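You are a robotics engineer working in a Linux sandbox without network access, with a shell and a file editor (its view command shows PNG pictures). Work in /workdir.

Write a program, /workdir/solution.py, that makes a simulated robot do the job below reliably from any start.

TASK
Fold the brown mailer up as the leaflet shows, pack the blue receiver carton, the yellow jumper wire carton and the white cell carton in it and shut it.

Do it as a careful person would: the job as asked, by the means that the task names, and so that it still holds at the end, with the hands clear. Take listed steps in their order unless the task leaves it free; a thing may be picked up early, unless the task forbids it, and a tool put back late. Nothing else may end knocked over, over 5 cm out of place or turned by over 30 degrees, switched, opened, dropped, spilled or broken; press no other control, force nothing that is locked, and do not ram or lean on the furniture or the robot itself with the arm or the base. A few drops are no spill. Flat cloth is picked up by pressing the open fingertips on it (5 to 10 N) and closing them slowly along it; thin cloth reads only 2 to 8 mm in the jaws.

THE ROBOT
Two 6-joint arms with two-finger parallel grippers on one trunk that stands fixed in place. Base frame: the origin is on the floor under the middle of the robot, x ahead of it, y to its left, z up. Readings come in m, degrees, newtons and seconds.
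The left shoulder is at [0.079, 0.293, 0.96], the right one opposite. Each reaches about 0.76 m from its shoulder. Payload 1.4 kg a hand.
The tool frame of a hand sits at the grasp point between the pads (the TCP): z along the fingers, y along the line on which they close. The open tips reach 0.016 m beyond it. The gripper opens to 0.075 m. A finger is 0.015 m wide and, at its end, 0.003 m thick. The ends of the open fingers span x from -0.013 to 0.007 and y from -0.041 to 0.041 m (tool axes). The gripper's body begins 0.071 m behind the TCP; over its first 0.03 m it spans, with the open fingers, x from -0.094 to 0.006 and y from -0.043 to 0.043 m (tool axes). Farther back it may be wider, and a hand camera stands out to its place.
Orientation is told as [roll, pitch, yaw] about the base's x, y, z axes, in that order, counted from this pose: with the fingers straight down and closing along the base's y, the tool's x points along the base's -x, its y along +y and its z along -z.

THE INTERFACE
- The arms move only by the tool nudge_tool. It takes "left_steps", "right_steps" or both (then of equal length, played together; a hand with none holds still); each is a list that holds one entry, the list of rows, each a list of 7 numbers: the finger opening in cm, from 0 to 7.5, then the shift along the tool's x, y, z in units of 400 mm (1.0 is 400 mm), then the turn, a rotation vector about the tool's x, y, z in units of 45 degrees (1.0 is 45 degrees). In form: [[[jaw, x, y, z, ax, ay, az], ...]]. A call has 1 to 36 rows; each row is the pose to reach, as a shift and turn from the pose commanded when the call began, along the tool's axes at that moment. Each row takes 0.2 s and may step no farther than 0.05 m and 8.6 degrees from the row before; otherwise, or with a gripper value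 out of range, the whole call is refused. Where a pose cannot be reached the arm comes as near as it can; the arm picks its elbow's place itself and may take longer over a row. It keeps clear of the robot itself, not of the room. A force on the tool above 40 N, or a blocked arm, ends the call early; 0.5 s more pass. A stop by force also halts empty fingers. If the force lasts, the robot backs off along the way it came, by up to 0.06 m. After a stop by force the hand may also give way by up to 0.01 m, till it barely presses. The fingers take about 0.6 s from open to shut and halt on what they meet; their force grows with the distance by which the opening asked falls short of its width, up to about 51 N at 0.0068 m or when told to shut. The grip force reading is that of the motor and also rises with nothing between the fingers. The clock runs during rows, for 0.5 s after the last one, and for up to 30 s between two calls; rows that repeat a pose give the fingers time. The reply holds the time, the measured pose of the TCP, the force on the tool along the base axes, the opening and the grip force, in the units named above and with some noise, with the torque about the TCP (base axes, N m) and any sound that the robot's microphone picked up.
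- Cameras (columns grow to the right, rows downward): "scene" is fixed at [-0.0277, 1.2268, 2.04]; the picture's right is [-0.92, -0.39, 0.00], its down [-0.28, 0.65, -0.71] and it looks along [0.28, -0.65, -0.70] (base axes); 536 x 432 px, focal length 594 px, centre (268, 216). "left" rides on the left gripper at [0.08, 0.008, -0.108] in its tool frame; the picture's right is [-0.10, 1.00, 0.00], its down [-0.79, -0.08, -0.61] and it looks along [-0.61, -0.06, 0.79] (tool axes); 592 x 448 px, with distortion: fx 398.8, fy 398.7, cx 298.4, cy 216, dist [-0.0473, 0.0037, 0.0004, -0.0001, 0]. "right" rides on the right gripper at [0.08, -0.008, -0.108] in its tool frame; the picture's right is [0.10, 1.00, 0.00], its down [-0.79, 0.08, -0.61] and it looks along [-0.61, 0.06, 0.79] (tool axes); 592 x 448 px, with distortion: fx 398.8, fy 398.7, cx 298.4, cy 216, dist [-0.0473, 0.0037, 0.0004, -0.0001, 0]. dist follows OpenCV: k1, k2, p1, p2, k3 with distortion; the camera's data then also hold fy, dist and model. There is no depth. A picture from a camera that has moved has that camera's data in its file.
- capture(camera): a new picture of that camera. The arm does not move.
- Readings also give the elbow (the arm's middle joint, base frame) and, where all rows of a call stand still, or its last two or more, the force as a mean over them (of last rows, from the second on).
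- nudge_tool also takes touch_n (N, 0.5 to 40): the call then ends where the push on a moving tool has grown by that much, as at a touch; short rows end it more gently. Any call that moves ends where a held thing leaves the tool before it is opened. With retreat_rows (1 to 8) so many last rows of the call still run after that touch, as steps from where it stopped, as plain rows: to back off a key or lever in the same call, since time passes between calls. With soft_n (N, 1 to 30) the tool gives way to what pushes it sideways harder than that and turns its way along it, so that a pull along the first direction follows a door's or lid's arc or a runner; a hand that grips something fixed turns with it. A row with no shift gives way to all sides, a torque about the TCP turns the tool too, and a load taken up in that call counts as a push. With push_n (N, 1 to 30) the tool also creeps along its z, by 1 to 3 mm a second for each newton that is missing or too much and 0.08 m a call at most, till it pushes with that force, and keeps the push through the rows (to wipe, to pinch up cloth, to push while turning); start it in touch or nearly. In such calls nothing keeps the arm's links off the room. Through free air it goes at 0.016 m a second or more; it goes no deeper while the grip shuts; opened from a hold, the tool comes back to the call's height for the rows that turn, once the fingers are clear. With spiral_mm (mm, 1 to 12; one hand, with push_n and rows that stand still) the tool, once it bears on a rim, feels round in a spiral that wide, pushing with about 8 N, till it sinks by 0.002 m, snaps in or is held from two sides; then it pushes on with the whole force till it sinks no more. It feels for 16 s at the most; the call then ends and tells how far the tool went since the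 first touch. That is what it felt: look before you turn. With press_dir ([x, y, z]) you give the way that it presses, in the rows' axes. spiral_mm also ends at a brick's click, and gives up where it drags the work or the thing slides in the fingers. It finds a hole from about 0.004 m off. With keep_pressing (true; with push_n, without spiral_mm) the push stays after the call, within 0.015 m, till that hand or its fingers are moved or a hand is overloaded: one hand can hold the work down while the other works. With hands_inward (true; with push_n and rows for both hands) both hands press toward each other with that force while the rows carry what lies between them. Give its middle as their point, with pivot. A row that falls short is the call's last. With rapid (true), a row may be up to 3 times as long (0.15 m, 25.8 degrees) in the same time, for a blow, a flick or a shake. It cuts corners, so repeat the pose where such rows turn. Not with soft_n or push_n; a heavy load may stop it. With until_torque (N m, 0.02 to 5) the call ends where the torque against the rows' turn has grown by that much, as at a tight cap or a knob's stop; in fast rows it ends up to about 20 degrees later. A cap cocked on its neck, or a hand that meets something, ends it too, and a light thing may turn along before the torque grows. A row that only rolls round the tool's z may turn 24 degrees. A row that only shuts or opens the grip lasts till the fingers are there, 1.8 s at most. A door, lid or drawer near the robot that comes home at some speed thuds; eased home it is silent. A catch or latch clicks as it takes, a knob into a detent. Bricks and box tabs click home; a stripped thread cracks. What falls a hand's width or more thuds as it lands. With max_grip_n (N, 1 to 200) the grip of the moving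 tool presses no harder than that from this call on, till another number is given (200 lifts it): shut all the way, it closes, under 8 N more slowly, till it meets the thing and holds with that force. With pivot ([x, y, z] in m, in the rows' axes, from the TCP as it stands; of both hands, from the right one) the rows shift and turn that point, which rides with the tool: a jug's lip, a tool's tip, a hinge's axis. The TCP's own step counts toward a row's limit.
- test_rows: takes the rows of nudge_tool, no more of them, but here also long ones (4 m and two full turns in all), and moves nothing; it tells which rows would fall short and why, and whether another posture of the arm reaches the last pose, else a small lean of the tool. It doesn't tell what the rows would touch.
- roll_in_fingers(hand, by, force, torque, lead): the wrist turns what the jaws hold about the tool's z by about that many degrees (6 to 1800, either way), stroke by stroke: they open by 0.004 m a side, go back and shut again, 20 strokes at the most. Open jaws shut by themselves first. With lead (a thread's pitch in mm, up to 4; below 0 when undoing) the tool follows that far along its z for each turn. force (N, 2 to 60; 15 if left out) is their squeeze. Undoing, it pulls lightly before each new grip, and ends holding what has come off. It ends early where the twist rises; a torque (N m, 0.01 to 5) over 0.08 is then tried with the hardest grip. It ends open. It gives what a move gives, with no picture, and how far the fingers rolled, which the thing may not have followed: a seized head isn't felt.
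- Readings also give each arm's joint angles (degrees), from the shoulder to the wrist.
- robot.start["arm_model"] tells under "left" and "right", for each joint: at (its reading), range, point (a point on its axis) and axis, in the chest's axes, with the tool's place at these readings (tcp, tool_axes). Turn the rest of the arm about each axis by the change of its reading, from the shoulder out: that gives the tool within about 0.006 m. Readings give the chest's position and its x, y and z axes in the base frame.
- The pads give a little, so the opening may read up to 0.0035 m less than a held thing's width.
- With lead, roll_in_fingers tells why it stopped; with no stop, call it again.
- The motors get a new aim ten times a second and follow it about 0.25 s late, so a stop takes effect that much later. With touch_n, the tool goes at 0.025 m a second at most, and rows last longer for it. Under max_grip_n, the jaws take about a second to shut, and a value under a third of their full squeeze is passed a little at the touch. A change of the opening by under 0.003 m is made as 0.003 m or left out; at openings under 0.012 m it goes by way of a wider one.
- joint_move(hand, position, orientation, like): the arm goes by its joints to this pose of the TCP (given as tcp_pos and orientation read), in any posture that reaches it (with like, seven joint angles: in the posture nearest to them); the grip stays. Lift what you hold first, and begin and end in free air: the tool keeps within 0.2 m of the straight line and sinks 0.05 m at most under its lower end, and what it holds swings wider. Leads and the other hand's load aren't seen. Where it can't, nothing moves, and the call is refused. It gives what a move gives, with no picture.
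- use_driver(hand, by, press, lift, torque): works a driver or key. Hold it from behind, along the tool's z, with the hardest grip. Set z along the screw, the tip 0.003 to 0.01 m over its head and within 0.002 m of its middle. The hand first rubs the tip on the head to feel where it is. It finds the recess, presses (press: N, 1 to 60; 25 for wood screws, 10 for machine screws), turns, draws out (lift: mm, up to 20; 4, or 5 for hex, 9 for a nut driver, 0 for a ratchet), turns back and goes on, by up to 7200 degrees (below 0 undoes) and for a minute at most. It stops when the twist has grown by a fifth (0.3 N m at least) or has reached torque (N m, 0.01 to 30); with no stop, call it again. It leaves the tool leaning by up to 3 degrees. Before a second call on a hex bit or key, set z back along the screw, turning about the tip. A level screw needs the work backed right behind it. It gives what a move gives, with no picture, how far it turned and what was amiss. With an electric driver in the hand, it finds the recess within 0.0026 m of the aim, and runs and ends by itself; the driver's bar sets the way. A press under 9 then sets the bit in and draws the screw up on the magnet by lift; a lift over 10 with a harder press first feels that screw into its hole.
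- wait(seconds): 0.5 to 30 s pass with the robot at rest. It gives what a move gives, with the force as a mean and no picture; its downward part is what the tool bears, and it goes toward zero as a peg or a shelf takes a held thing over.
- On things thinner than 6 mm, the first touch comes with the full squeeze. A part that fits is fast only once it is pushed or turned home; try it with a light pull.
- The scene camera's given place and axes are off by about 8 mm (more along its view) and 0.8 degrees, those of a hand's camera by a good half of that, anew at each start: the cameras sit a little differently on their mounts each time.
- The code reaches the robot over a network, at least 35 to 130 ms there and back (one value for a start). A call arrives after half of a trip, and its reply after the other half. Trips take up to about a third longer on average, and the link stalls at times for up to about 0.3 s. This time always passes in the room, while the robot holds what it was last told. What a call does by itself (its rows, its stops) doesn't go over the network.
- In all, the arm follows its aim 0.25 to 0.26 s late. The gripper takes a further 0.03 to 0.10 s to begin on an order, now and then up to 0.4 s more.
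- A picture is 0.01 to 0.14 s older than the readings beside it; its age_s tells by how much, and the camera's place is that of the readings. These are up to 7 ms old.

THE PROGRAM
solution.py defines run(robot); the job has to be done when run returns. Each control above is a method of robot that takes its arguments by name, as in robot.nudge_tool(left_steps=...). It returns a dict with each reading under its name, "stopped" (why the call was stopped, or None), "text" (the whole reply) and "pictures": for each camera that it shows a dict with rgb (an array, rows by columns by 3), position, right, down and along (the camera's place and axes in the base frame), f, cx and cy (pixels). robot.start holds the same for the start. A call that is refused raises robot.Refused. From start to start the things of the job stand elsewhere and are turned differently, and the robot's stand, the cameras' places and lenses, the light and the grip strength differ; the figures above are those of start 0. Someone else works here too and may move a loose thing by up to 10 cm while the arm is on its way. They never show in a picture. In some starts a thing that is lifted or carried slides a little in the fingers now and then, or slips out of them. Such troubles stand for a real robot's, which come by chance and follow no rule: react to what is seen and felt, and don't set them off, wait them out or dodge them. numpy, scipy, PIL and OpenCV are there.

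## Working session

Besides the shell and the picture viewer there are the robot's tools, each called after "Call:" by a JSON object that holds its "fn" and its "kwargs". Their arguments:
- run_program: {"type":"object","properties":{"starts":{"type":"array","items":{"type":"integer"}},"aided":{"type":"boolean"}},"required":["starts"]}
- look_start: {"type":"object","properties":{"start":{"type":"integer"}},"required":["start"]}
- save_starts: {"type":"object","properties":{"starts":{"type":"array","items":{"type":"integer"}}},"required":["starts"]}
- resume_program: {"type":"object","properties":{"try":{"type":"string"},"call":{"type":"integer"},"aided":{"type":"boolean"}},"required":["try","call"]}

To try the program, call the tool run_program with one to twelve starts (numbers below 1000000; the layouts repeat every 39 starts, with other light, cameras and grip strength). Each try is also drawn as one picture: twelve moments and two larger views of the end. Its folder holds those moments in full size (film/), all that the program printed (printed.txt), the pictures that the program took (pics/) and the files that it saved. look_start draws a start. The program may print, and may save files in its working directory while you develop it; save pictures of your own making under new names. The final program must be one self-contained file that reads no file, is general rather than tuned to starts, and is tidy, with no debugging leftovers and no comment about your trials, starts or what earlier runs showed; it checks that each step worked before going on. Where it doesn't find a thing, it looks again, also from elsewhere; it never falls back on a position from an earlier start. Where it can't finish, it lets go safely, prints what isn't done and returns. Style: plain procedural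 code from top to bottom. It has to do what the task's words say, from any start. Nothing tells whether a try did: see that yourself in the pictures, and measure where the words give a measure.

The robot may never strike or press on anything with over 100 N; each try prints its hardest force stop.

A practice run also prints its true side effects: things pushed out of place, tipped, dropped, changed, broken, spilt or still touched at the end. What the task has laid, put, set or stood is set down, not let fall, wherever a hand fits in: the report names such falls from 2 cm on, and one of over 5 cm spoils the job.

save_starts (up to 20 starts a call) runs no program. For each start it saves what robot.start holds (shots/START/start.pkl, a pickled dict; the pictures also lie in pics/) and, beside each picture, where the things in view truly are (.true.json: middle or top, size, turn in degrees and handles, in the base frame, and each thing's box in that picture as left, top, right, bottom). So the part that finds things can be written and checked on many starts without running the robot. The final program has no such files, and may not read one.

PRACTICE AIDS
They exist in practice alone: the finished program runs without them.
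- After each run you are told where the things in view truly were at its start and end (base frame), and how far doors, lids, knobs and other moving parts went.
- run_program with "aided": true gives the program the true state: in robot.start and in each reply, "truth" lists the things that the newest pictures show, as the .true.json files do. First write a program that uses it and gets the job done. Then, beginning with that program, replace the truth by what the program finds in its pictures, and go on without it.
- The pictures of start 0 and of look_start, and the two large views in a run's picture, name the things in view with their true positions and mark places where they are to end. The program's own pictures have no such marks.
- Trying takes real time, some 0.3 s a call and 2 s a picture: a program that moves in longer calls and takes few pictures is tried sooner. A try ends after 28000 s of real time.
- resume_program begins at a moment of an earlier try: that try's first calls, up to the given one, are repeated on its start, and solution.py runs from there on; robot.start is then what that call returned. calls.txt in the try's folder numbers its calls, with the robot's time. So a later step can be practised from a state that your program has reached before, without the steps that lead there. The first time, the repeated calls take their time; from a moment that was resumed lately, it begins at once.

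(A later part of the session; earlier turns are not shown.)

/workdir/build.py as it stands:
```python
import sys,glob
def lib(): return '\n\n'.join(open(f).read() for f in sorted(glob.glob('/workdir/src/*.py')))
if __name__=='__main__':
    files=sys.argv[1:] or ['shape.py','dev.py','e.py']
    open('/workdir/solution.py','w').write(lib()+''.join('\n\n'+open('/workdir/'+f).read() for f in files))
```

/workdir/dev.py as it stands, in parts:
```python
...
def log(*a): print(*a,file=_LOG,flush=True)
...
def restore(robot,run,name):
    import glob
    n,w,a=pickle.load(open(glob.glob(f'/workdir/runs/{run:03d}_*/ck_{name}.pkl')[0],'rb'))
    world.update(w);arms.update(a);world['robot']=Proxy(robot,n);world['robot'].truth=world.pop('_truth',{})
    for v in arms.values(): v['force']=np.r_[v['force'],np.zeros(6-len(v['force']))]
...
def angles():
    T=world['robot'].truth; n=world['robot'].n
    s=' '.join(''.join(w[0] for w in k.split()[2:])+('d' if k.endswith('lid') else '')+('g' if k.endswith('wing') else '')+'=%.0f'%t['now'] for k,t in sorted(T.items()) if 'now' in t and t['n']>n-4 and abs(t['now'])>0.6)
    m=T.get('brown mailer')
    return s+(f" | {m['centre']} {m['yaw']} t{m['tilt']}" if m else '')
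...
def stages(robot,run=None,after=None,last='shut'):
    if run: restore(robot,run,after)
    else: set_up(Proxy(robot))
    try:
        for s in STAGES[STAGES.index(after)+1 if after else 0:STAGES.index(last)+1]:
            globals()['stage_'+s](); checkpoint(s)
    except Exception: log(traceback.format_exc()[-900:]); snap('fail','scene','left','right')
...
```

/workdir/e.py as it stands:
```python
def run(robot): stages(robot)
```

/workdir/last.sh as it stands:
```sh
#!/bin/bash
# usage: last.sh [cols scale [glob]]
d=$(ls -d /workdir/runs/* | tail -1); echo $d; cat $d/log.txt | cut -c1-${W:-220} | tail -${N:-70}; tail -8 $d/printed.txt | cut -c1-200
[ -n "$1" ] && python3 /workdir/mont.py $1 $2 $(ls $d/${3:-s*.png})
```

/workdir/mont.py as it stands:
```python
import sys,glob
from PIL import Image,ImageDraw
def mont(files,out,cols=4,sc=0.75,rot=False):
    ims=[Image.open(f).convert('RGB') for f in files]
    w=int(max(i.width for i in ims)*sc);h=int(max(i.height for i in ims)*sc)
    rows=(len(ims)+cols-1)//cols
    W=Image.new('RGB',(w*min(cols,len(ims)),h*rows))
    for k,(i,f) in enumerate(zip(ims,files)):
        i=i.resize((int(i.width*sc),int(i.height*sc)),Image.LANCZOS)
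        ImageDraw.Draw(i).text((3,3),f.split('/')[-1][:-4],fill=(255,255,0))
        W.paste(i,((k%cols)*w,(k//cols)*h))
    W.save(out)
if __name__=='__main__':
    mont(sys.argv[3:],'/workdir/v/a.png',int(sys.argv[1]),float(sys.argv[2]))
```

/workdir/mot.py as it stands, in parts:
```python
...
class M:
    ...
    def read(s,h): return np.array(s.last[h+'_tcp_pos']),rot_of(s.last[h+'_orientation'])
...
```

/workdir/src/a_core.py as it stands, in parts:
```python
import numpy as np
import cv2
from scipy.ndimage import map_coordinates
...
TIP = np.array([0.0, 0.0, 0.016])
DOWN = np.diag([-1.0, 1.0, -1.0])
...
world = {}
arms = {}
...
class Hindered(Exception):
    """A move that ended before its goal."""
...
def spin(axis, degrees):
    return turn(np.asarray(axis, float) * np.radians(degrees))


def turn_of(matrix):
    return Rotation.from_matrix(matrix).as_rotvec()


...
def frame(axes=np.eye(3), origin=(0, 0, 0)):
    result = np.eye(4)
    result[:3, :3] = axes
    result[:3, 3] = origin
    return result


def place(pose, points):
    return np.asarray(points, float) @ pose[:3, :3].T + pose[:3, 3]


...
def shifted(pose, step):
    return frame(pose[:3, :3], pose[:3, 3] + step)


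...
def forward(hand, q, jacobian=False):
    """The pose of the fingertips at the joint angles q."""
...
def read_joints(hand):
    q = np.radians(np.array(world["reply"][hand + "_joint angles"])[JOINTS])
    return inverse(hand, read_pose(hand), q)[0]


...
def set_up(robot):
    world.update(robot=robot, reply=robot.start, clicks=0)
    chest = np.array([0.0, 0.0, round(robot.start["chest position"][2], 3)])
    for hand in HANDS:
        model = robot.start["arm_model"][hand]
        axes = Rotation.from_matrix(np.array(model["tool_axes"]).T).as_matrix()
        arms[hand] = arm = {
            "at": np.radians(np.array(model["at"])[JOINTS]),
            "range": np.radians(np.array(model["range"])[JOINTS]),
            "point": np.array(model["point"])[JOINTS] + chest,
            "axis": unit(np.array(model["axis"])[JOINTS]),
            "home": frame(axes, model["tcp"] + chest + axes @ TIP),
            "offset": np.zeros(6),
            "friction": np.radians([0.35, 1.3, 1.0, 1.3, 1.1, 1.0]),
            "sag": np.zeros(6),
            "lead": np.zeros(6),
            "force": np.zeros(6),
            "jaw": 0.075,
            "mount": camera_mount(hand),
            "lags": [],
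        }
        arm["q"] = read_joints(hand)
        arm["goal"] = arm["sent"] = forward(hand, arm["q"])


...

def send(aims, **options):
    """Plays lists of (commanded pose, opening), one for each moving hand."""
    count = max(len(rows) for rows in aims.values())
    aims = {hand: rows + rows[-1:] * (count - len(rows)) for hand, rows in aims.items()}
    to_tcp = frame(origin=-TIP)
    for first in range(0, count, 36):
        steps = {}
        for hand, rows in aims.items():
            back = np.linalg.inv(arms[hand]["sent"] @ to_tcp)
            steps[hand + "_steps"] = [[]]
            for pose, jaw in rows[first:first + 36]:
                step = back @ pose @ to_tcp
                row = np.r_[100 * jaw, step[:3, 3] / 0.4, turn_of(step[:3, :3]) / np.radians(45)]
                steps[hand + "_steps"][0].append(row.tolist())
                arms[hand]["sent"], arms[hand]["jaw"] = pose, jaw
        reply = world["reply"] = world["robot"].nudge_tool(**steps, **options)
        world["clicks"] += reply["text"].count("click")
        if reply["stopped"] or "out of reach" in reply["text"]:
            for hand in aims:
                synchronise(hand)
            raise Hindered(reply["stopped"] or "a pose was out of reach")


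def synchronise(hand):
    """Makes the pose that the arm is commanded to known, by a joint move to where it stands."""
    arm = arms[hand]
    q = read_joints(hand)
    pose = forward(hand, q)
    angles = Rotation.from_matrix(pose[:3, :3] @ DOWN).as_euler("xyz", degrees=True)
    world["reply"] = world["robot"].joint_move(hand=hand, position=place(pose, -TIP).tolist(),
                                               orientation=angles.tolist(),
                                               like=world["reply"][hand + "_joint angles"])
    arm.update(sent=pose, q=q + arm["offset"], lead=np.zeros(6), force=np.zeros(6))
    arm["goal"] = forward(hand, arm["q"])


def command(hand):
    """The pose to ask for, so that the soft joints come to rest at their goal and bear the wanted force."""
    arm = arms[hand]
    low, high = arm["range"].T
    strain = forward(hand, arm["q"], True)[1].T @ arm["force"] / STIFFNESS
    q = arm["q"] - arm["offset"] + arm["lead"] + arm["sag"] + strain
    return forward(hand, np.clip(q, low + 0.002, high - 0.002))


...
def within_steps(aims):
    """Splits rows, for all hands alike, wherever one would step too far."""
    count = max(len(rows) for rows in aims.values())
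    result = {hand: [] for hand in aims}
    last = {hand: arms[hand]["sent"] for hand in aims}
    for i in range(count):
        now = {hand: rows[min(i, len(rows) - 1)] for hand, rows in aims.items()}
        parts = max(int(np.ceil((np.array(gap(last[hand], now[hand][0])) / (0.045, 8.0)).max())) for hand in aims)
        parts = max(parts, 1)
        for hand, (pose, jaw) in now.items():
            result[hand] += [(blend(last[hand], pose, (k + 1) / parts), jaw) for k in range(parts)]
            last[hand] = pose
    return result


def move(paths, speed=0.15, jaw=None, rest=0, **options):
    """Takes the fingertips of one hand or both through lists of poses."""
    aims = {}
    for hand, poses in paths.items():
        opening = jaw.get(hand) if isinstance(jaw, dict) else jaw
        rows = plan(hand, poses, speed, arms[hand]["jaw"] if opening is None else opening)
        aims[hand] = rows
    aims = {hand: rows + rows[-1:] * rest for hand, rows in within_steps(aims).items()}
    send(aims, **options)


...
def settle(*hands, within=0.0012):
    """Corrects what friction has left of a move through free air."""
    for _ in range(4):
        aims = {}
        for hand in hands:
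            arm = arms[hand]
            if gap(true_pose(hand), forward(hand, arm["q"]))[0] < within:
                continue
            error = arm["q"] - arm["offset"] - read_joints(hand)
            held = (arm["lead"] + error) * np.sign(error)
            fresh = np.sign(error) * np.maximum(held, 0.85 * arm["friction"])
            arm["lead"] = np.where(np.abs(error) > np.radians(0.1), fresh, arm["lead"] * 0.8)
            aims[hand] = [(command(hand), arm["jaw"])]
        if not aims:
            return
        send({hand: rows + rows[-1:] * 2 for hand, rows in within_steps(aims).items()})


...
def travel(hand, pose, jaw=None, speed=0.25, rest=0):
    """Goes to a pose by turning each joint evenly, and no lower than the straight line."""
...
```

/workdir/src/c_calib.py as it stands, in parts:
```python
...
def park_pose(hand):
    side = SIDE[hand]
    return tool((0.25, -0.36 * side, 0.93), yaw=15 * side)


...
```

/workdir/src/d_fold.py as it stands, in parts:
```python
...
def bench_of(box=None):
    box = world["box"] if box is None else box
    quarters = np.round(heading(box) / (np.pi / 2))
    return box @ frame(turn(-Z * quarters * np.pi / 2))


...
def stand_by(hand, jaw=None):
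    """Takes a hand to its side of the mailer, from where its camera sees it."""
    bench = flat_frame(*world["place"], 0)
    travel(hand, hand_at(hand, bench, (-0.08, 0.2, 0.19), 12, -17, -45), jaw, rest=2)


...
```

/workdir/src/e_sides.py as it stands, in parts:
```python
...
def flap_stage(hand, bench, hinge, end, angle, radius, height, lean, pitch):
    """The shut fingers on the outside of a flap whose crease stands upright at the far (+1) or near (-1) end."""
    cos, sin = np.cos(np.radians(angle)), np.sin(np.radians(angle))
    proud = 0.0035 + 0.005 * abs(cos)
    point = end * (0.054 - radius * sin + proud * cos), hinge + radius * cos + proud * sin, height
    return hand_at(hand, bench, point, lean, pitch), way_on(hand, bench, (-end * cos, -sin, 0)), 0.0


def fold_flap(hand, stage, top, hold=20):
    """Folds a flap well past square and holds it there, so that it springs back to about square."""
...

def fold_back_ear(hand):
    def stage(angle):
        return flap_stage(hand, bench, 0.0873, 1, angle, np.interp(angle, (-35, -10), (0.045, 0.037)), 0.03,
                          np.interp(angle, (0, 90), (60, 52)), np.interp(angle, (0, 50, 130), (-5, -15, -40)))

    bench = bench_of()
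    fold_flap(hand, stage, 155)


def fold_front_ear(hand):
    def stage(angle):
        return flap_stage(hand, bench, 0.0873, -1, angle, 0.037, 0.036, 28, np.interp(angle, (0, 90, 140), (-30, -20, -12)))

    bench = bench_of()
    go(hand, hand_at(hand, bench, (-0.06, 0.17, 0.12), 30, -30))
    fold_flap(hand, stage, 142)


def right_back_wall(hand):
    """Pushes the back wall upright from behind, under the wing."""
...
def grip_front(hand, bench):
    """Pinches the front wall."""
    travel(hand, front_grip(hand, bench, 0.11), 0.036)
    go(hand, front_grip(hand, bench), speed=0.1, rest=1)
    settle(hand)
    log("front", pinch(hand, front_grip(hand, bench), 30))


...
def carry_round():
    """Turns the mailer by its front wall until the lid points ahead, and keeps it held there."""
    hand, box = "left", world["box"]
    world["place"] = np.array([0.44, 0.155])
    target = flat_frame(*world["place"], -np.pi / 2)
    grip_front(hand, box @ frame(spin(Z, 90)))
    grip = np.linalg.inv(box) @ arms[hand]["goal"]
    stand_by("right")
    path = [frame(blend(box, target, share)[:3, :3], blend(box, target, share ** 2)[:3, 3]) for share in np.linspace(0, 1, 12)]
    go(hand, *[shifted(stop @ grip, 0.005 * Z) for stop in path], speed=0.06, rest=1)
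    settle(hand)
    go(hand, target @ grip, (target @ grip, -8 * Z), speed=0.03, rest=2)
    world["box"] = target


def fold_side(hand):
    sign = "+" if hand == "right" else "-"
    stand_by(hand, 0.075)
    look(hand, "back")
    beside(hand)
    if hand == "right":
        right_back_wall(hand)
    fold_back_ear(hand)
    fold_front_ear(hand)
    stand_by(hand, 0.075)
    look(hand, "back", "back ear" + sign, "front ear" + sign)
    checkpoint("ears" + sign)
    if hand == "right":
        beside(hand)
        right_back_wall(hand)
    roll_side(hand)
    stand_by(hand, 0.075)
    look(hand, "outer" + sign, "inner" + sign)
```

Call:
{"fn": "run_program", "kwargs": {"starts": [2], "aided": true}}

```text
start 2: the program ran to its end; ended at 340 s after 172 calls; force stops 0; side effects: none; picture: runs/057_start2/film.png
truly, at the start (base frame, m): brown mailer middle [0.432, 0.118, 0.741], turned -93.0 degrees; blue receiver carton middle [0.301, -0.089, 0.748], turned 82.0 degrees; brown mailer inside top [0.436, 0.118, 0.743], turned -93.0 degrees; yellow jumper wire carton middle [0.376, -0.183, 0.748], turned 23.0 degrees; white cell carton middle [0.542, -0.108, 0.749], turned 130.0 degrees; brown mailer front wall middle [0.347, 0.122, 0.741], turned to 0.0 degrees (shut 90.0, open 0.0); brown mailer right inner wall middle [0.423, -0.073, 0.741], turned to 0.0 degrees (shut 90.0, open 0.0); brown mailer left front ear middle [0.354, 0.233, 0.741], turned to -0.0 degrees (shut 90.0, open 0.0); brown mailer right front ear middle [0.343, 0.011, 0.741], turned to -0.0 degrees (shut 90.0, open 0.0); brown mailer right wall top middle [0.424, -0.039, 0.741], turned to 0.0 degrees (shut 90.0, open 0.0); brown mailer left outer wall middle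 [0.438, 0.24, 0.741], turned to -0.0 degrees (shut 90.0, open 0.0); brown mailer right outer wall middle [0.426, -0.004, 0.741], turned to -0.0 degrees (shut 90.0, open 0.0); brown mailer left wall top middle [0.44, 0.275, 0.741], turned to 0.0 degrees (shut 90.0, open 0.0); brown mailer back wall middle [0.518, 0.114, 0.741], turned to -0.0 degrees (shut 90.0, open 0.0); brown mailer left inner wall middle [0.442, 0.309, 0.741], turned to 0.0 degrees (shut 90.0, open 0.0); brown mailer right back ear middle [0.511, 0.003, 0.741], turned to 0.0 degrees (shut 90.0, open 0.0)
truly, at the end (base frame, m): brown mailer middle [0.433, 0.124, 0.741], turned -2.0 degrees; blue receiver carton middle [0.31, -0.14, 0.748], turned 78.0 degrees; brown mailer inside top [0.433, 0.128, 0.743], turned -2.0 degrees; yellow jumper wire carton middle [0.376, -0.183, 0.748], turned 23.0 degrees; white cell carton middle [0.555, -0.147, 0.749], turned 125.0 degrees; brown mailer left front ear middle [0.32, 0.071, 0.771], turned to -1.1 degrees (shut 90.0, open 0.0); brown mailer front wall middle [0.431, 0.066, 0.772], turned to 83.4 degrees (shut 90.0, open 0.0); brown mailer left outer wall middle [0.311, 0.129, 0.742], turned to 0.1 degrees (shut 90.0, open 0.0); brown mailer left lid wing middle [0.335, 0.224, 0.849], turned to 0.0 degrees (shut 90.0, open 0.0); brown mailer left back ear middle [0.325, 0.194, 0.769], turned to -0.9 degrees (shut 90.0, open 0.0); brown mailer left wall top middle [0.276, 0.131, 0.742], turned to -0.0 degrees (shut 90.0, open 0.0); brown mailer lid middle [0.437, 0.22, 0.849], turned to 0.2 degrees (shut 90.0, open 0.0); brown mailer back wall middle [0.436, 0.19, 0.771], turned to 68.6 degrees (shut 90.0, open 0.0); brown mailer left inner wall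 middle [0.242, 0.132, 0.742], turned to -0.0 degrees (shut 90.0, open 0.0); brown mailer tuck flap middle [0.439, 0.248, 0.924], turned to 1.1 degrees (shut 90.0, open 0.0); brown mailer right front ear middle [0.542, 0.061, 0.771], turned to -1.1 degrees (shut 90.0, open 0.0)
truly, parts that move: brown mailer front wall turns from 90 (shut) to 0 (open) degrees: 0 at the start, 0 to 140 on the way, 83.4 at the end; brown mailer right inner wall turns from 90 (shut) to 0 (open) degrees: 0 at the start, 0 to 0.1 on the way, 0.1 at the end; brown mailer left front ear turns from 90 (shut) to 0 (open) degrees: -0 at the start, -10.5 to 0.1 on the way, -1.1 at the end; brown mailer right front ear turns from 90 (shut) to 0 (open) degrees: -0 at the start, -10.5 to 0.1 on the way, -1.1 at the end; brown mailer right wall top turns from 90 (shut) to 0 (open) degrees: 0 at the start, -0.1 to 0 on the way, -0.1 at the end; brown mailer left outer wall turns from 90 (shut) to 0 (open) degrees: -0 at the start, -0 to 0.4 on the way, 0.1 at the end; brown mailer right outer wall turns from 90 (shut) to 0 (open) degrees: -0 at the start, -0 to -0 on the way, 0 at the end; brown mailer left wall top turns from 90 (shut) to 0 (open) degrees: 0 at the start, 0 to 0 on the way, -0 at the end
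```

```bash
cd /workdir; N=200 W=200 ./last.sh | sed -E 's/ dq \[.*//; s/ \| \[([0-9.]+), ([-0-9.]+), [0-9.]+\]/ |\1 \2/'
```

```text
/workdir/runs/057_start2
found 0.7385700941085815 11 1.1593129851758615 [0.4256 0.1247] -91.62443015717973
CK found 40
drag white [ 0.5415 -0.0984  0.758 ] [ 0.5469 -0.1377  0.758 ]
carton white [ 0.5555 -0.1371] moved [-7.  5.] -5
drag blue [ 0.3001 -0.0857  0.757 ] [ 0.3069 -0.1377  0.757 ]
carton blue [ 0.3104 -0.1365] moved [-3. -2.] -4
stroke {'left': array([-0.11 ,  0.083,  0.   ]), 'right': array([0.19, 0.  , 0.  ])}
look r ()  |0.418 0.111 -53.0 t0 moved [-4. -3.] -5.2
stroke {'left': array([-0.105,  0.175,  0.   ]), 'right': array([ 0.11 , -0.083,  0.   ])}
look r ()  |0.424 0.11 -27.0 t0 moved [-0. -3.] 0.0
stroke {'left': array([-0.105,  0.175,  0.   ]), 'right': array([ 0.11 , -0.083,  0.   ])}
look r ()  |0.433 0.122 -3.0 t0 moved [-4. -1.] -1.2
CK placed 93
look l ()  |0.433 0.122 -3.0 t0 moved [ 0. -0.] 0.0
    l at [ -1.2 -57.4 223.5] goal [  0.  -59.8 223. ]
raised bw=107 fw=1 ld=10 tf=4 |0.433 0.122 -3.0 t0
    l at [ 0.7 23.5 33. ] goal [ 0.  17.1 35.4]
over bw=136 fw=1 lbe=-2 ld=1 rbe=-2 tf=1 |0.433 0.122 -3.0 t0
look l ('back',) bw=81 lbe=-1 ld=1 rbe=-1 tf=1 |0.433 0.122 -3.0 t0 moved [ 0. -0.] 0.0
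CK back 130
    l at [  1.1 169.2 158.6] goal [  0.  170.9 157.6]
tipped bw=69 lbe=-1 rbe=-1 tf=1 |0.433 0.125 -3.0 t16
    r at [  30.1 -103.2    3.4] goal [  30. -102.    5.]
held bw=68 fw=14 lbe=-1 rbe=-1 tf=1 |0.433 0.123 -3.0 t0
    r at [ 28.1 -21.9  29.6] goal [ 30.  -15.3  33.5]
over bw=68 fw=138 lbe=-1 lfe=-6 rbe=-1 rfe=-6 |0.433 0.123 -3.0 t0
look r ('front', 'back') bw=69 fw=83 lbe=-1 lfe=-1 rbe=-1 rfe=-1 |0.433 0.124 -2.0 t0 moved [1. 2.] 0.2
CK front 167
  ! 168  left hand out of reach, approached as far as the arm can: row 6 (row 6: the arm would meet the other arm; short by 0.006 m and 1.0 degrees)
^^^^
  File "solution.py", line 207, in synchronise
    world["reply"] = world["robot"].joint_move(hand=hand, position=place(pose, -TIP).tolist(),
                     ~~~~~~~~~~~~~~~~~~~~~~~~~^^^^^^^^^^^^^^^^^^^^^^^^^^^^^^^^^^^^^^^^^^^^^^^^
                                               orientation=angles.tolist(),
                                               ^^^^^^^^^^^^^^^^^^^^^^^^^^^^
                                               like=world["reply"][hand + "_joint angles"])
                                               ^^^^^^^^^^^^^^^^^^^^^^^^^^^^^^^^^^^^^^^^^^^^
  File "solution.py", line 1566, in call
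    s.n+=1; r=f(**k)
              ~^^^^^
           ~~~~~~~~~~~~^^
Refused: it found no way there; nothing moved

fail bw=69 fw=83 lbe=-1 lfe=-1 rfe=-1 tf=1 |0.433 0.124 -2.0 t0
```

```bash
cd /workdir; python3 - <<'E'
s=open('src/e_sides.py').read()
s=s.replace('''    grip_front(hand, box @ frame(spin(Z, 90)))
    grip = np.linalg.inv(box) @ arms[hand]["goal"]
    stand_by("right")
''','''    travel("right", park_pose("right"))
    grip_front(hand, box @ frame(spin(Z, 90)))
    grip = np.linalg.inv(box) @ arms[hand]["goal"]
''')
open('src/e_sides.py','w').write(s)
s=open('src/a_core.py').read()
s=s.replace('''    world["reply"] = world["robot"].joint_move(hand=hand, position=place(pose, -TIP).tolist(),
                                               orientation=angles.tolist(),
                                               like=world["reply"][hand + "_joint angles"])
''','''    try:
        world["reply"] = world["robot"].joint_move(hand=hand, position=place(pose, -TIP).tolist(), orientation=angles.tolist(),
                                                   like=world["reply"][hand + "_joint angles"])
    except world["robot"].Refused:
        pass
''')
open('src/a_core.py','w').write(s)
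open('e.py','w').write("def run(robot): stages(robot,57,'front')\n")
E
cat > l.sh <<'E'
#!/bin/bash
# usage: l.sh [run]   compact log
d=$(ls -d /workdir/runs/${1:-}* | tail -1); echo $d
cat $d/log.txt | sed -E 's/ dq \[.*//; s/ \| \[([0-9.]+), ([-0-9.]+), [0-9.]+\]/ |\1 \2/; s/ [a-z]+=-?[0-2]( |$)/ /g; s/ [a-z]+=-?[0-2]( |$)/ /g; s/  +/ /g; s/ t0//' | grep -v '^ *[~^]*$' | sed -E "${F:-}" | cut -c1-${W:-170} | tail -${N:-150}; tail -5 $d/printed.txt | cut -c1-200
E
python3 build.py
```

```text
(no output)
```

Call:
{"fn": "resume_program", "kwargs": {"try": "057_start2", "call": 167, "aided": true}}

```text
start 2: the program ran to its end; ended at 527 s after 102 calls; force stops 0; side effects: spares box front is still touched; spares box right side is still touched; spares box right inner is still touched; spares box right roll is still touched; picture: runs/058_start2/film.png
truly, at the start (base frame, m): brown mailer middle [0.432, 0.118, 0.741], turned -93.0 degrees; blue receiver carton middle [0.301, -0.089, 0.748], turned 82.0 degrees; brown mailer inside top [0.436, 0.118, 0.743], turned -93.0 degrees; yellow jumper wire carton middle [0.376, -0.183, 0.748], turned 23.0 degrees; white cell carton middle [0.542, -0.108, 0.749], turned 130.0 degrees; brown mailer front wall middle [0.347, 0.122, 0.741], turned to 0.0 degrees (shut 90.0, open 0.0); brown mailer right inner wall middle [0.423, -0.073, 0.741], turned to 0.0 degrees (shut 90.0, open 0.0); brown mailer left front ear middle [0.354, 0.233, 0.741], turned to -0.0 degrees (shut 90.0, open 0.0); brown mailer right front ear middle [0.343, 0.011, 0.741], turned to -0.0 degrees (shut 90.0, open 0.0); brown mailer right wall top middle [0.424, -0.039, 0.741], turned to 0.0 degrees (shut 90.0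, open 0.0); brown mailer left outer wall middle [0.438, 0.24, 0.741], turned to -0.0 degrees (shut 90.0, open 0.0); brown mailer right outer wall middle [0.426, -0.004, 0.741], turned to -0.0 degrees (shut 90.0, open 0.0); brown mailer left wall top middle [0.44, 0.275, 0.741], turned to 0.0 degrees (shut 90.0, open 0.0); brown mailer back wall middle [0.518, 0.114, 0.741], turned to -0.0 degrees (shut 90.0, open 0.0); brown mailer left inner wall middle [0.442, 0.309, 0.741], turned to 0.0 degrees (shut 90.0, open 0.0); brown mailer right back ear middle [0.511, 0.003, 0.741], turned to 0.0 degrees (shut 90.0, open 0.0)
truly, at the end (base frame, m): brown mailer middle [0.448, 0.152, 0.741], turned -90.0 degrees; blue receiver carton middle [0.31, -0.14, 0.748], turned 78.0 degrees; brown mailer inside top [0.452, 0.152, 0.743], turned -90.0 degrees; yellow jumper wire carton middle [0.376, -0.183, 0.748], turned 23.0 degrees; brown mailer right back ear middle [0.484, 0.065, 0.775], turned to 91.2 degrees (shut 90.0, open 0.0); brown mailer right outer wall middle [0.448, 0.061, 0.773], turned to 90.2 degrees (shut 90.0, open 0.0); brown mailer right inner wall middle [0.448, 0.073, 0.777], turned to 108.6 degrees (shut 90.0, open 0.0); brown mailer right wall top middle [0.448, 0.065, 0.806], turned to 60.7 degrees (shut 90.0, open 0.0); brown mailer right front ear middle [0.419, 0.065, 0.771], turned to 89.7 degrees (shut 90.0, open 0.0); brown mailer left front ear middle [0.395, 0.263, 0.772], turned to -0.9 degrees (shut 90.0, open 0.0); brown mailer front wall middle [0.395, 0.152, 0.773], turned to 91.1 degrees (shut 90.0, open 0.0); brown mailer back wall middle [0.508, 0.152, 0.773], turned to 79.7 degrees (shut 90.0, open 0.0); brown mailer left outer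 wall middle [0.449, 0.275, 0.742], turned to 0.5 degrees (shut 90.0, open 0.0); brown mailer right lid wing middle [0.523, 0.049, 0.855], turned to 1.3 degrees (shut 90.0, open 0.0); brown mailer left wall top middle [0.449, 0.309, 0.742], turned to -0.1 degrees (shut 90.0, open 0.0); brown mailer left back ear middle [0.508, 0.263, 0.771], turned to -0.8 degrees (shut 90.0, open 0.0)
truly, parts that move: brown mailer front wall turns from 90 (shut) to 0 (open) degrees: 0 at the start, 0 to 140 on the way, 91.1 at the end; brown mailer right inner wall turns from 90 (shut) to 0 (open) degrees: 0 at the start, 0 to 108.6 on the way, 108.6 at the end; brown mailer left front ear turns from 90 (shut) to 0 (open) degrees: -0 at the start, -10.5 to 0.1 on the way, -0.9 at the end; brown mailer right front ear turns from 90 (shut) to 0 (open) degrees: -0 at the start, -10.5 to 147.7 on the way, 89.7 at the end; brown mailer right wall top turns from 90 (shut) to 0 (open) degrees: 0 at the start, -0.1 to 72.3 on the way, 60.7 at the end; brown mailer left outer wall turns from 90 (shut) to 0 (open) degrees: -0 at the start, -0 to 0.7 on the way, 0.5 at the end; brown mailer right outer wall turns from 90 (shut) to 0 (open) degrees: -0 at the start, -0 to 90.4 on the way, 90.2 at the end; brown mailer left wall top turns from 90 (shut) to 0 (open) degrees: 0 at the start, -0.1 to 0 on the way, -0.1 at the end
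```

```bash
cd /workdir; ./l.sh
```

```text
/workdir/runs/058_start2
front 0.0024
CK round 178
look r ('back',) bw=69 fw=91 |0.448 0.15 -91.0 moved [-2. 1.] 0.3
 r at [ 62. -72.1 28.9] goal [ 61.5 -71.7 33.9]
upright bw=86 fw=91 rfe=-1 |0.448 0.15 -91.0
 r at [ 33.2 -60.5 28.5] goal [ 31.1 -57.2 30. ]
flap bw=68 fw=91 rbe=135 |0.448 0.15 -91.0
 r at [-29.1 -62.2 35.8] goal [-25.4 -62.7 36. ]
flap bw=68 fw=91 rbe=82 rfe=143 |0.448 0.151 -91.0
look r ('back', 'back ear+', 'front ear+') bw=68 fw=91 rbe=82 rfe=88 |0.448 0.151 -91.0 moved [-1. -0.] 0.5
CK ears+ 225
 r at [ 61.7 -72.5 27.2] goal [ 61.5 -71.7 33.9]
upright bw=85 fw=91 rbe=81 rfe=88 |0.448 0.151 -91.0
 r at [ 11.8 -203.6 112.1] goal [ 0. -206.2 104.6]
let bw=79 fw=91 rbe=87 rfe=88 row=39 |0.448 0.151 -90.0
 r at [ 23.7 -73.4 78.8] goal [ 22.9 -75.6 78. ]
r75 bw=78 fw=91 rbe=93 rfe=90 riw=20 row=90 rwt=58 |0.448 0.151 -90.0
 r at [ 28.3 -75.7 21.4] goal [ 22.9 -77.6 19.4]
r155 bw=79 fw=91 rbe=90 rfe=90 riw=90 row=89 rwt=64 |0.448 0.151 -90.0
 ! 265 stopped in row 3 (right hand): the held thing left the tool; the commanded pose is now the measured one stopped in row 3 (right hand): the held thing left the tool
lution.py", line 1099, in fold_side
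 roll_side(hand)
 File "solution.py", line 1031, in roll_side
 go(hand, (shifted(astride, way_on(hand, bench, (0, 0.004 - jaw / 2, 0))), -2 * Z), jaw=jaw, rest=2)
 File "solution.py", line 274, in go
 move({hand: list(poses)}, speed, jaw, rest)
 File "solution.py", line 1616, in move
 _move(paths,speed,jaw,rest,**o)
 File "solution.py", line 270, in move
 send(aims, **options)
 File "solution.py", line 198, in send
 raise Hindered(reply["stopped"] or "a pose was out of reach")
<run_path>.Hindered: stopped in row 3 (right hand): the held thing left the tool; the commanded pose is now the measured one
fail bw=80 fw=91 rbe=91 rfe=90 riw=109 row=90 rwt=61 |0.448 0.152 -90.0
```

```bash
cd /workdir; python3 - <<'E'
s=open('src/a_core.py').read()
a=s.index('def send('); b=s.index('def synchronise')
s=s[:a]+'''def send(aims, **options):
    """Plays lists of (commanded pose, opening), one for each moving hand."""
    to_tcp = frame(origin=-TIP)
    while any(aims.values()):
        aims, steps = within_steps(aims), {}
        for hand, rows in aims.items():
            back = np.linalg.inv(arms[hand]["sent"] @ to_tcp)
            steps[hand + "_steps"] = [[]]
            for pose, jaw in rows[:36]:
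                step = back @ pose @ to_tcp
                row = np.r_[100 * jaw, step[:3, 3] / 0.4, turn_of(step[:3, :3]) / np.radians(45)]
                steps[hand + "_steps"][0].append(row.tolist())
                arms[hand]["sent"], arms[hand]["jaw"] = pose, jaw
        reply = world["reply"] = world["robot"].nudge_tool(**steps, **options)
        world["clicks"] += reply["text"].count("click")
        trouble = reply["stopped"] or ("a pose was out of reach" if "out of reach" in reply["text"] else "")
        played = 36
        if "left the tool" in trouble and not world["carrying"]:
            for hand, rows in aims.items():
                arms[hand]["sent"] = adopt_pose(hand)
            played = max(1, int((re.findall(r"row (\\d+)", trouble) or [1])[0]) - 1)
        elif trouble:
            for hand in aims:
                synchronise(hand)
            raise Hindered(trouble)
        aims = {hand: rows[played:] for hand, rows in aims.items()}


def adopt_pose(hand):
    """Makes the pose that the arm is commanded to known, by a joint move to where it stands."""
    pose = forward(hand, read_joints(hand))
    angles = Rotation.from_matrix(pose[:3, :3] @ DOWN).as_euler("xyz", degrees=True)
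    try:
        world["reply"] = world["robot"].joint_move(hand=hand, position=place(pose, -TIP).tolist(), orientation=angles.tolist(),
                                                   like=world["reply"][hand + "_joint angles"])
    except world["robot"].Refused:
        pass
    return pose


def synchronise(hand):
    """Gives up the arm's goal for the pose in which it stands."""
    arm = arms[hand]
    arm.update(q=read_joints(hand) + arm["offset"], lead=np.zeros(6), force=np.zeros(6))
    arm.update(sent=adopt_pose(hand), goal=forward(hand, arm["q"]))


'''+s[s.index('def command('):]
s=s.replace("import numpy as np\n","import re\n\nimport numpy as np\n")
s=s.replace("clicks=0)","clicks=0, carrying=False)")
s=s.replace('''        aims[hand] = rows
    aims = {hand: rows + rows[-1:] * rest for hand, rows in within_steps(aims).items()}
    send(aims, **options)''','''        aims[hand] = rows
    count = max(len(rows) for rows in aims.values()) + rest
    send({hand: rows + rows[-1:] * (count - len(rows)) for hand, rows in aims.items()}, **options)''')
s=s.replace('''            aims[hand] = [(command(hand), arm["jaw"])]
        if not aims:
            return
        send({hand: rows + rows[-1:] * 2 for hand, rows in within_steps(aims).items()})''','''            aims[hand] = [(command(hand), arm["jaw"])] * 3
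        if not aims:
            return
        send(aims)''')
s=s.replace('''    count = max(len(rows) for rows in aims.values())
    result = {hand: [] for hand in aims}
    last = {hand: arms[hand]["sent"] for hand in aims}
    for i in range(count):
        now = {hand: rows[min(i, len(rows) - 1)] for hand, rows in aims.items()}
''','''    result = {hand: [] for hand in aims}
    last = {hand: arms[hand]["sent"] for hand in aims}
    for row in zip(*aims.values()):
        now = dict(zip(aims, row))
''')
open('src/a_core.py','w').write(s)
s=open('src/e_sides.py').read()
a=s.index('def fold_back_ear'); b=s.index('def fold_front_ear')
s=s[:a]+'''def fold_back_ear(hand, give):
    """Folds the back ear in from the side, under the wing; the back wall may give way by so much."""
    def stage(angle):
        moved = shifted(bench, give * np.interp(angle, (-10, 25, 70, 120), (1, 0.3, 0.3, 1)) * bench[:3, 0])
        return flap_stage(hand, moved, 0.0873, 1, angle, np.interp(angle, (-35, -10), (0.045, 0.037)), 0.03,
                          np.interp(angle, (0, 90), (60, 52)), np.interp(angle, (0, 50, 130), (-5, -15, -40)))

    bench = bench_of()
    fold_flap(hand, stage, 162)


'''+s[b:]
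s=s.replace('''    if hand == "right":
        right_back_wall(hand)
    fold_back_ear(hand)''','''    fold_back_ear(hand, 0.011 if hand == "right" else 0.0)''').replace("fold_flap(hand, stage, 142)","fold_flap(hand, stage, 147)")
open('src/e_sides.py','w').write(s)
s=open('dev.py').read()
s=s.replace("world['robot'].truth=world.pop('_truth',{})","world['robot'].truth=world.pop('_truth',{});world.setdefault('carrying',False)")
open('dev.py','w').write(s)
open('e.py','w').write("def run(robot): stages(robot,58,'round')\n")
E
python3 build.py
```

```text
(no output)
```

Call:
{"fn": "resume_program", "kwargs": {"try": "058_start2", "call": 178, "aided": true}}

```text
start 2: the program ran to its end; ended at 568 s after 121 calls; force stops 0; side effects: spares box front is still touched; picture: runs/059_start2/film.png
truly, at the start (base frame, m): brown mailer middle [0.432, 0.118, 0.741], turned -93.0 degrees; blue receiver carton middle [0.301, -0.089, 0.748], turned 82.0 degrees; brown mailer inside top [0.436, 0.118, 0.743], turned -93.0 degrees; yellow jumper wire carton middle [0.376, -0.183, 0.748], turned 23.0 degrees; white cell carton middle [0.542, -0.108, 0.749], turned 130.0 degrees; brown mailer front wall middle [0.347, 0.122, 0.741], turned to 0.0 degrees (shut 90.0, open 0.0); brown mailer right inner wall middle [0.423, -0.073, 0.741], turned to 0.0 degrees (shut 90.0, open 0.0); brown mailer left front ear middle [0.354, 0.233, 0.741], turned to -0.0 degrees (shut 90.0, open 0.0); brown mailer right front ear middle [0.343, 0.011, 0.741], turned to -0.0 degrees (shut 90.0, open 0.0); brown mailer right wall top middle [0.424, -0.039, 0.741], turned to 0.0 degrees (shut 90.0, open 0.0); brown mailer left outer wall middle [0.438, 0.24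, 0.741], turned to -0.0 degrees (shut 90.0, open 0.0); brown mailer right outer wall middle [0.426, -0.004, 0.741], turned to -0.0 degrees (shut 90.0, open 0.0); brown mailer left wall top middle [0.44, 0.275, 0.741], turned to 0.0 degrees (shut 90.0, open 0.0); brown mailer back wall middle [0.518, 0.114, 0.741], turned to -0.0 degrees (shut 90.0, open 0.0); brown mailer left inner wall middle [0.442, 0.309, 0.741], turned to 0.0 degrees (shut 90.0, open 0.0); brown mailer right back ear middle [0.511, 0.003, 0.741], turned to 0.0 degrees (shut 90.0, open 0.0)
truly, at the end (base frame, m): brown mailer middle [0.455, 0.132, 0.741], turned -91.0 degrees; blue receiver carton middle [0.31, -0.14, 0.748], turned 78.0 degrees; yellow jumper wire carton middle [0.376, -0.183, 0.748], turned 23.0 degrees; white cell carton middle [0.555, -0.147, 0.749], turned 125.0 degrees; brown mailer front wall middle [0.401, 0.133, 0.773], turned to 89.7 degrees (shut 90.0, open 0.0); brown mailer right front ear middle [0.423, 0.044, 0.772], turned to 87.8 degrees (shut 90.0, open 0.0); brown mailer left lid wing middle [0.538, 0.233, 0.854], turned to -0.0 degrees (shut 90.0, open 0.0); brown mailer right inner wall middle [0.453, 0.027, 0.808], turned to 66.1 degrees (shut 90.0, open 0.0); brown mailer left back ear middle [0.518, 0.242, 0.771], turned to -0.8 degrees (shut 90.0, open 0.0); brown mailer right outer wall middle [0.453, 0.02, 0.765], turned to 47.7 degrees (shut 90.0, open 0.0); brown mailer right back ear middle [0.492, 0.045, 0.776], turned to 92.6 degrees (shut 90.0, open 0.0); brown mailer back wall middle [0.517, 0.131, 0.772], turned to 76.5 degrees (shut 90.0, open 0.0); brown mailer left inner wall middle [0.458, 0.323, 0.742], turned to 0.0 degrees (shut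 90.0, open 0.0); brown mailer left wall top middle [0.458, 0.289, 0.742], turned to 0.0 degrees (shut 90.0, open 0.0); brown mailer left outer wall middle [0.457, 0.254, 0.742], turned to 0.1 degrees (shut 90.0, open 0.0); brown mailer lid middle [0.536, 0.13, 0.854], turned to -0.3 degrees (shut 90.0, open 0.0)
truly, parts that move: brown mailer front wall turns from 90 (shut) to 0 (open) degrees: 0 at the start, 0 to 92.4 on the way, 89.7 at the end; brown mailer right inner wall turns from 90 (shut) to 0 (open) degrees: 0 at the start, 0 to 111.5 on the way, 66.1 at the end; brown mailer left front ear turns from 90 (shut) to 0 (open) degrees: -0 at the start, -1.1 to -0 on the way, -0.9 at the end; brown mailer right front ear turns from 90 (shut) to 0 (open) degrees: -0 at the start, -1.1 to 149.3 on the way, 87.8 at the end; brown mailer right wall top turns from 90 (shut) to 0 (open) degrees: 0 at the start, -0.1 to 79.1 on the way, 41.6 at the end; brown mailer left outer wall turns from 90 (shut) to 0 (open) degrees: -0 at the start, -0 to 1.2 on the way, 0.1 at the end; brown mailer right outer wall turns from 90 (shut) to 0 (open) degrees: -0 at the start, -0 to 90.4 on the way, 47.7 at the end; brown mailer left wall top turns from 90 (shut) to 0 (open) degrees: 0 at the start, -0.1 to 0 on the way, 0 at the end
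```

```bash
cd /workdir; ./l.sh
```

```text
/workdir/runs/059_start2
look r ('back',) bw=69 fw=91 |0.448 0.15 -91.0 moved [-2. 1.] 0.3
 r at [ 46.7 -58.4 29.1] goal [ 45.7 -54.7 30. ]
flap bw=62 fw=91 rbe=151 |0.448 0.15 -91.0
 r at [-32. -63.6 35.3] goal [-27.4 -60.5 36. ]
flap bw=62 fw=91 rbe=92 rfe=145 |0.448 0.151 -91.0
look r ('back', 'back ear+', 'front ear+') bw=62 fw=91 rbe=92 rfe=89 |0.448 0.151 -91.0 moved [-1. -0.] 0.3
CK ears+ 220
 r at [ 63.4 -72.8 29.9] goal [ 61.5 -71.7 33.9]
upright bw=86 fw=91 rbe=92 rfe=89 |0.448 0.152 -90.0
 r at [ 13.9 -205. 113.4] goal [ 0. -206.2 104.6]
let bw=80 fw=91 rbe=92 rfe=89 row=39 |0.448 0.152 -90.0
 r at [ 22.9 -72.4 80.1] goal [ 22.9 -75.6 78. ]
r75 bw=80 fw=91 rbe=92 rfe=90 riw=13 row=90 rwt=62 |0.448 0.152 -90.0
 r at [ 27.2 -75.2 21.5] goal [ 22.9 -77.6 19.4]
r155 bw=81 fw=91 rbe=90 rfe=89 riw=80 row=89 rwt=74 |0.448 0.152 -90.0
 ! 261 stopped in row 3 (right hand): the held thing left the tool; the commanded pose is now the measured one stopped in row 3 (right hand): the held thing left the tool
0.0087 0
 r at [ 30.8 -83.7 18.7] goal [ 23. -87. 11.]
pinched bw=82 fw=91 rbe=90 rfe=90 riw=111 row=90 rwt=69 |0.449 0.154 -89.0
0.0087 0
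 r at [ 27.6 -83.4 15.6] goal [ 23. -87. 11.]
pinched bw=82 fw=91 rbe=90 rfe=90 riw=112 row=90 rwt=68 |0.449 0.154 -90.0 t1
look r ('outer+', 'inner+') bw=79 fw=92 rfe=89 riw=66 row=51 rwt=42 |0.447 0.151 -90.0 t1 moved [-0. -1.] 0.4
CK right 275
look r () bw=76 fw=84 rbe=88 rfe=89 riw=66 row=51 rwt=42 |0.453 0.15 -91.0 moved [1. 6.] -0.5
front 0.0024
look l ('back',) bw=76 fw=90 rbe=93 rfe=88 riw=66 row=48 rwt=42 |0.455 0.132 -91.0 moved [18. 3.] -0.0
 ! 295 left hand out of reach, approached as far as the arm can: row 2 (row 2: joint 4 at its end (1 is at the shoulder); short by 0.006 m and 1.0 degrees)
 File "solution.py", line 972, in fold_back_ear
 fold_flap(hand, stage, 162)
 File "solution.py", line 957, in fold_flap
 go(hand, first, stage(-10)[0], speed=0.08)
 File "solution.py", line 284, in go
 move({hand: list(poses)}, speed, jaw, rest)
 File "solution.py", line 1626, in move
 _move(paths,speed,jaw,rest,**o)
 File "solution.py", line 280, in move
 send({hand: rows + rows[-1:] * (count - len(rows)) for hand, rows in aims.items()}, **options)
 File "solution.py", line 204, in send
 raise Hindered(trouble)
<run_path>.Hindered: a pose was out of reach
fail bw=76 fw=90 rbe=93 rfe=88 riw=66 row=48 rwt=42 |0.455 0.132 -91.0
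```

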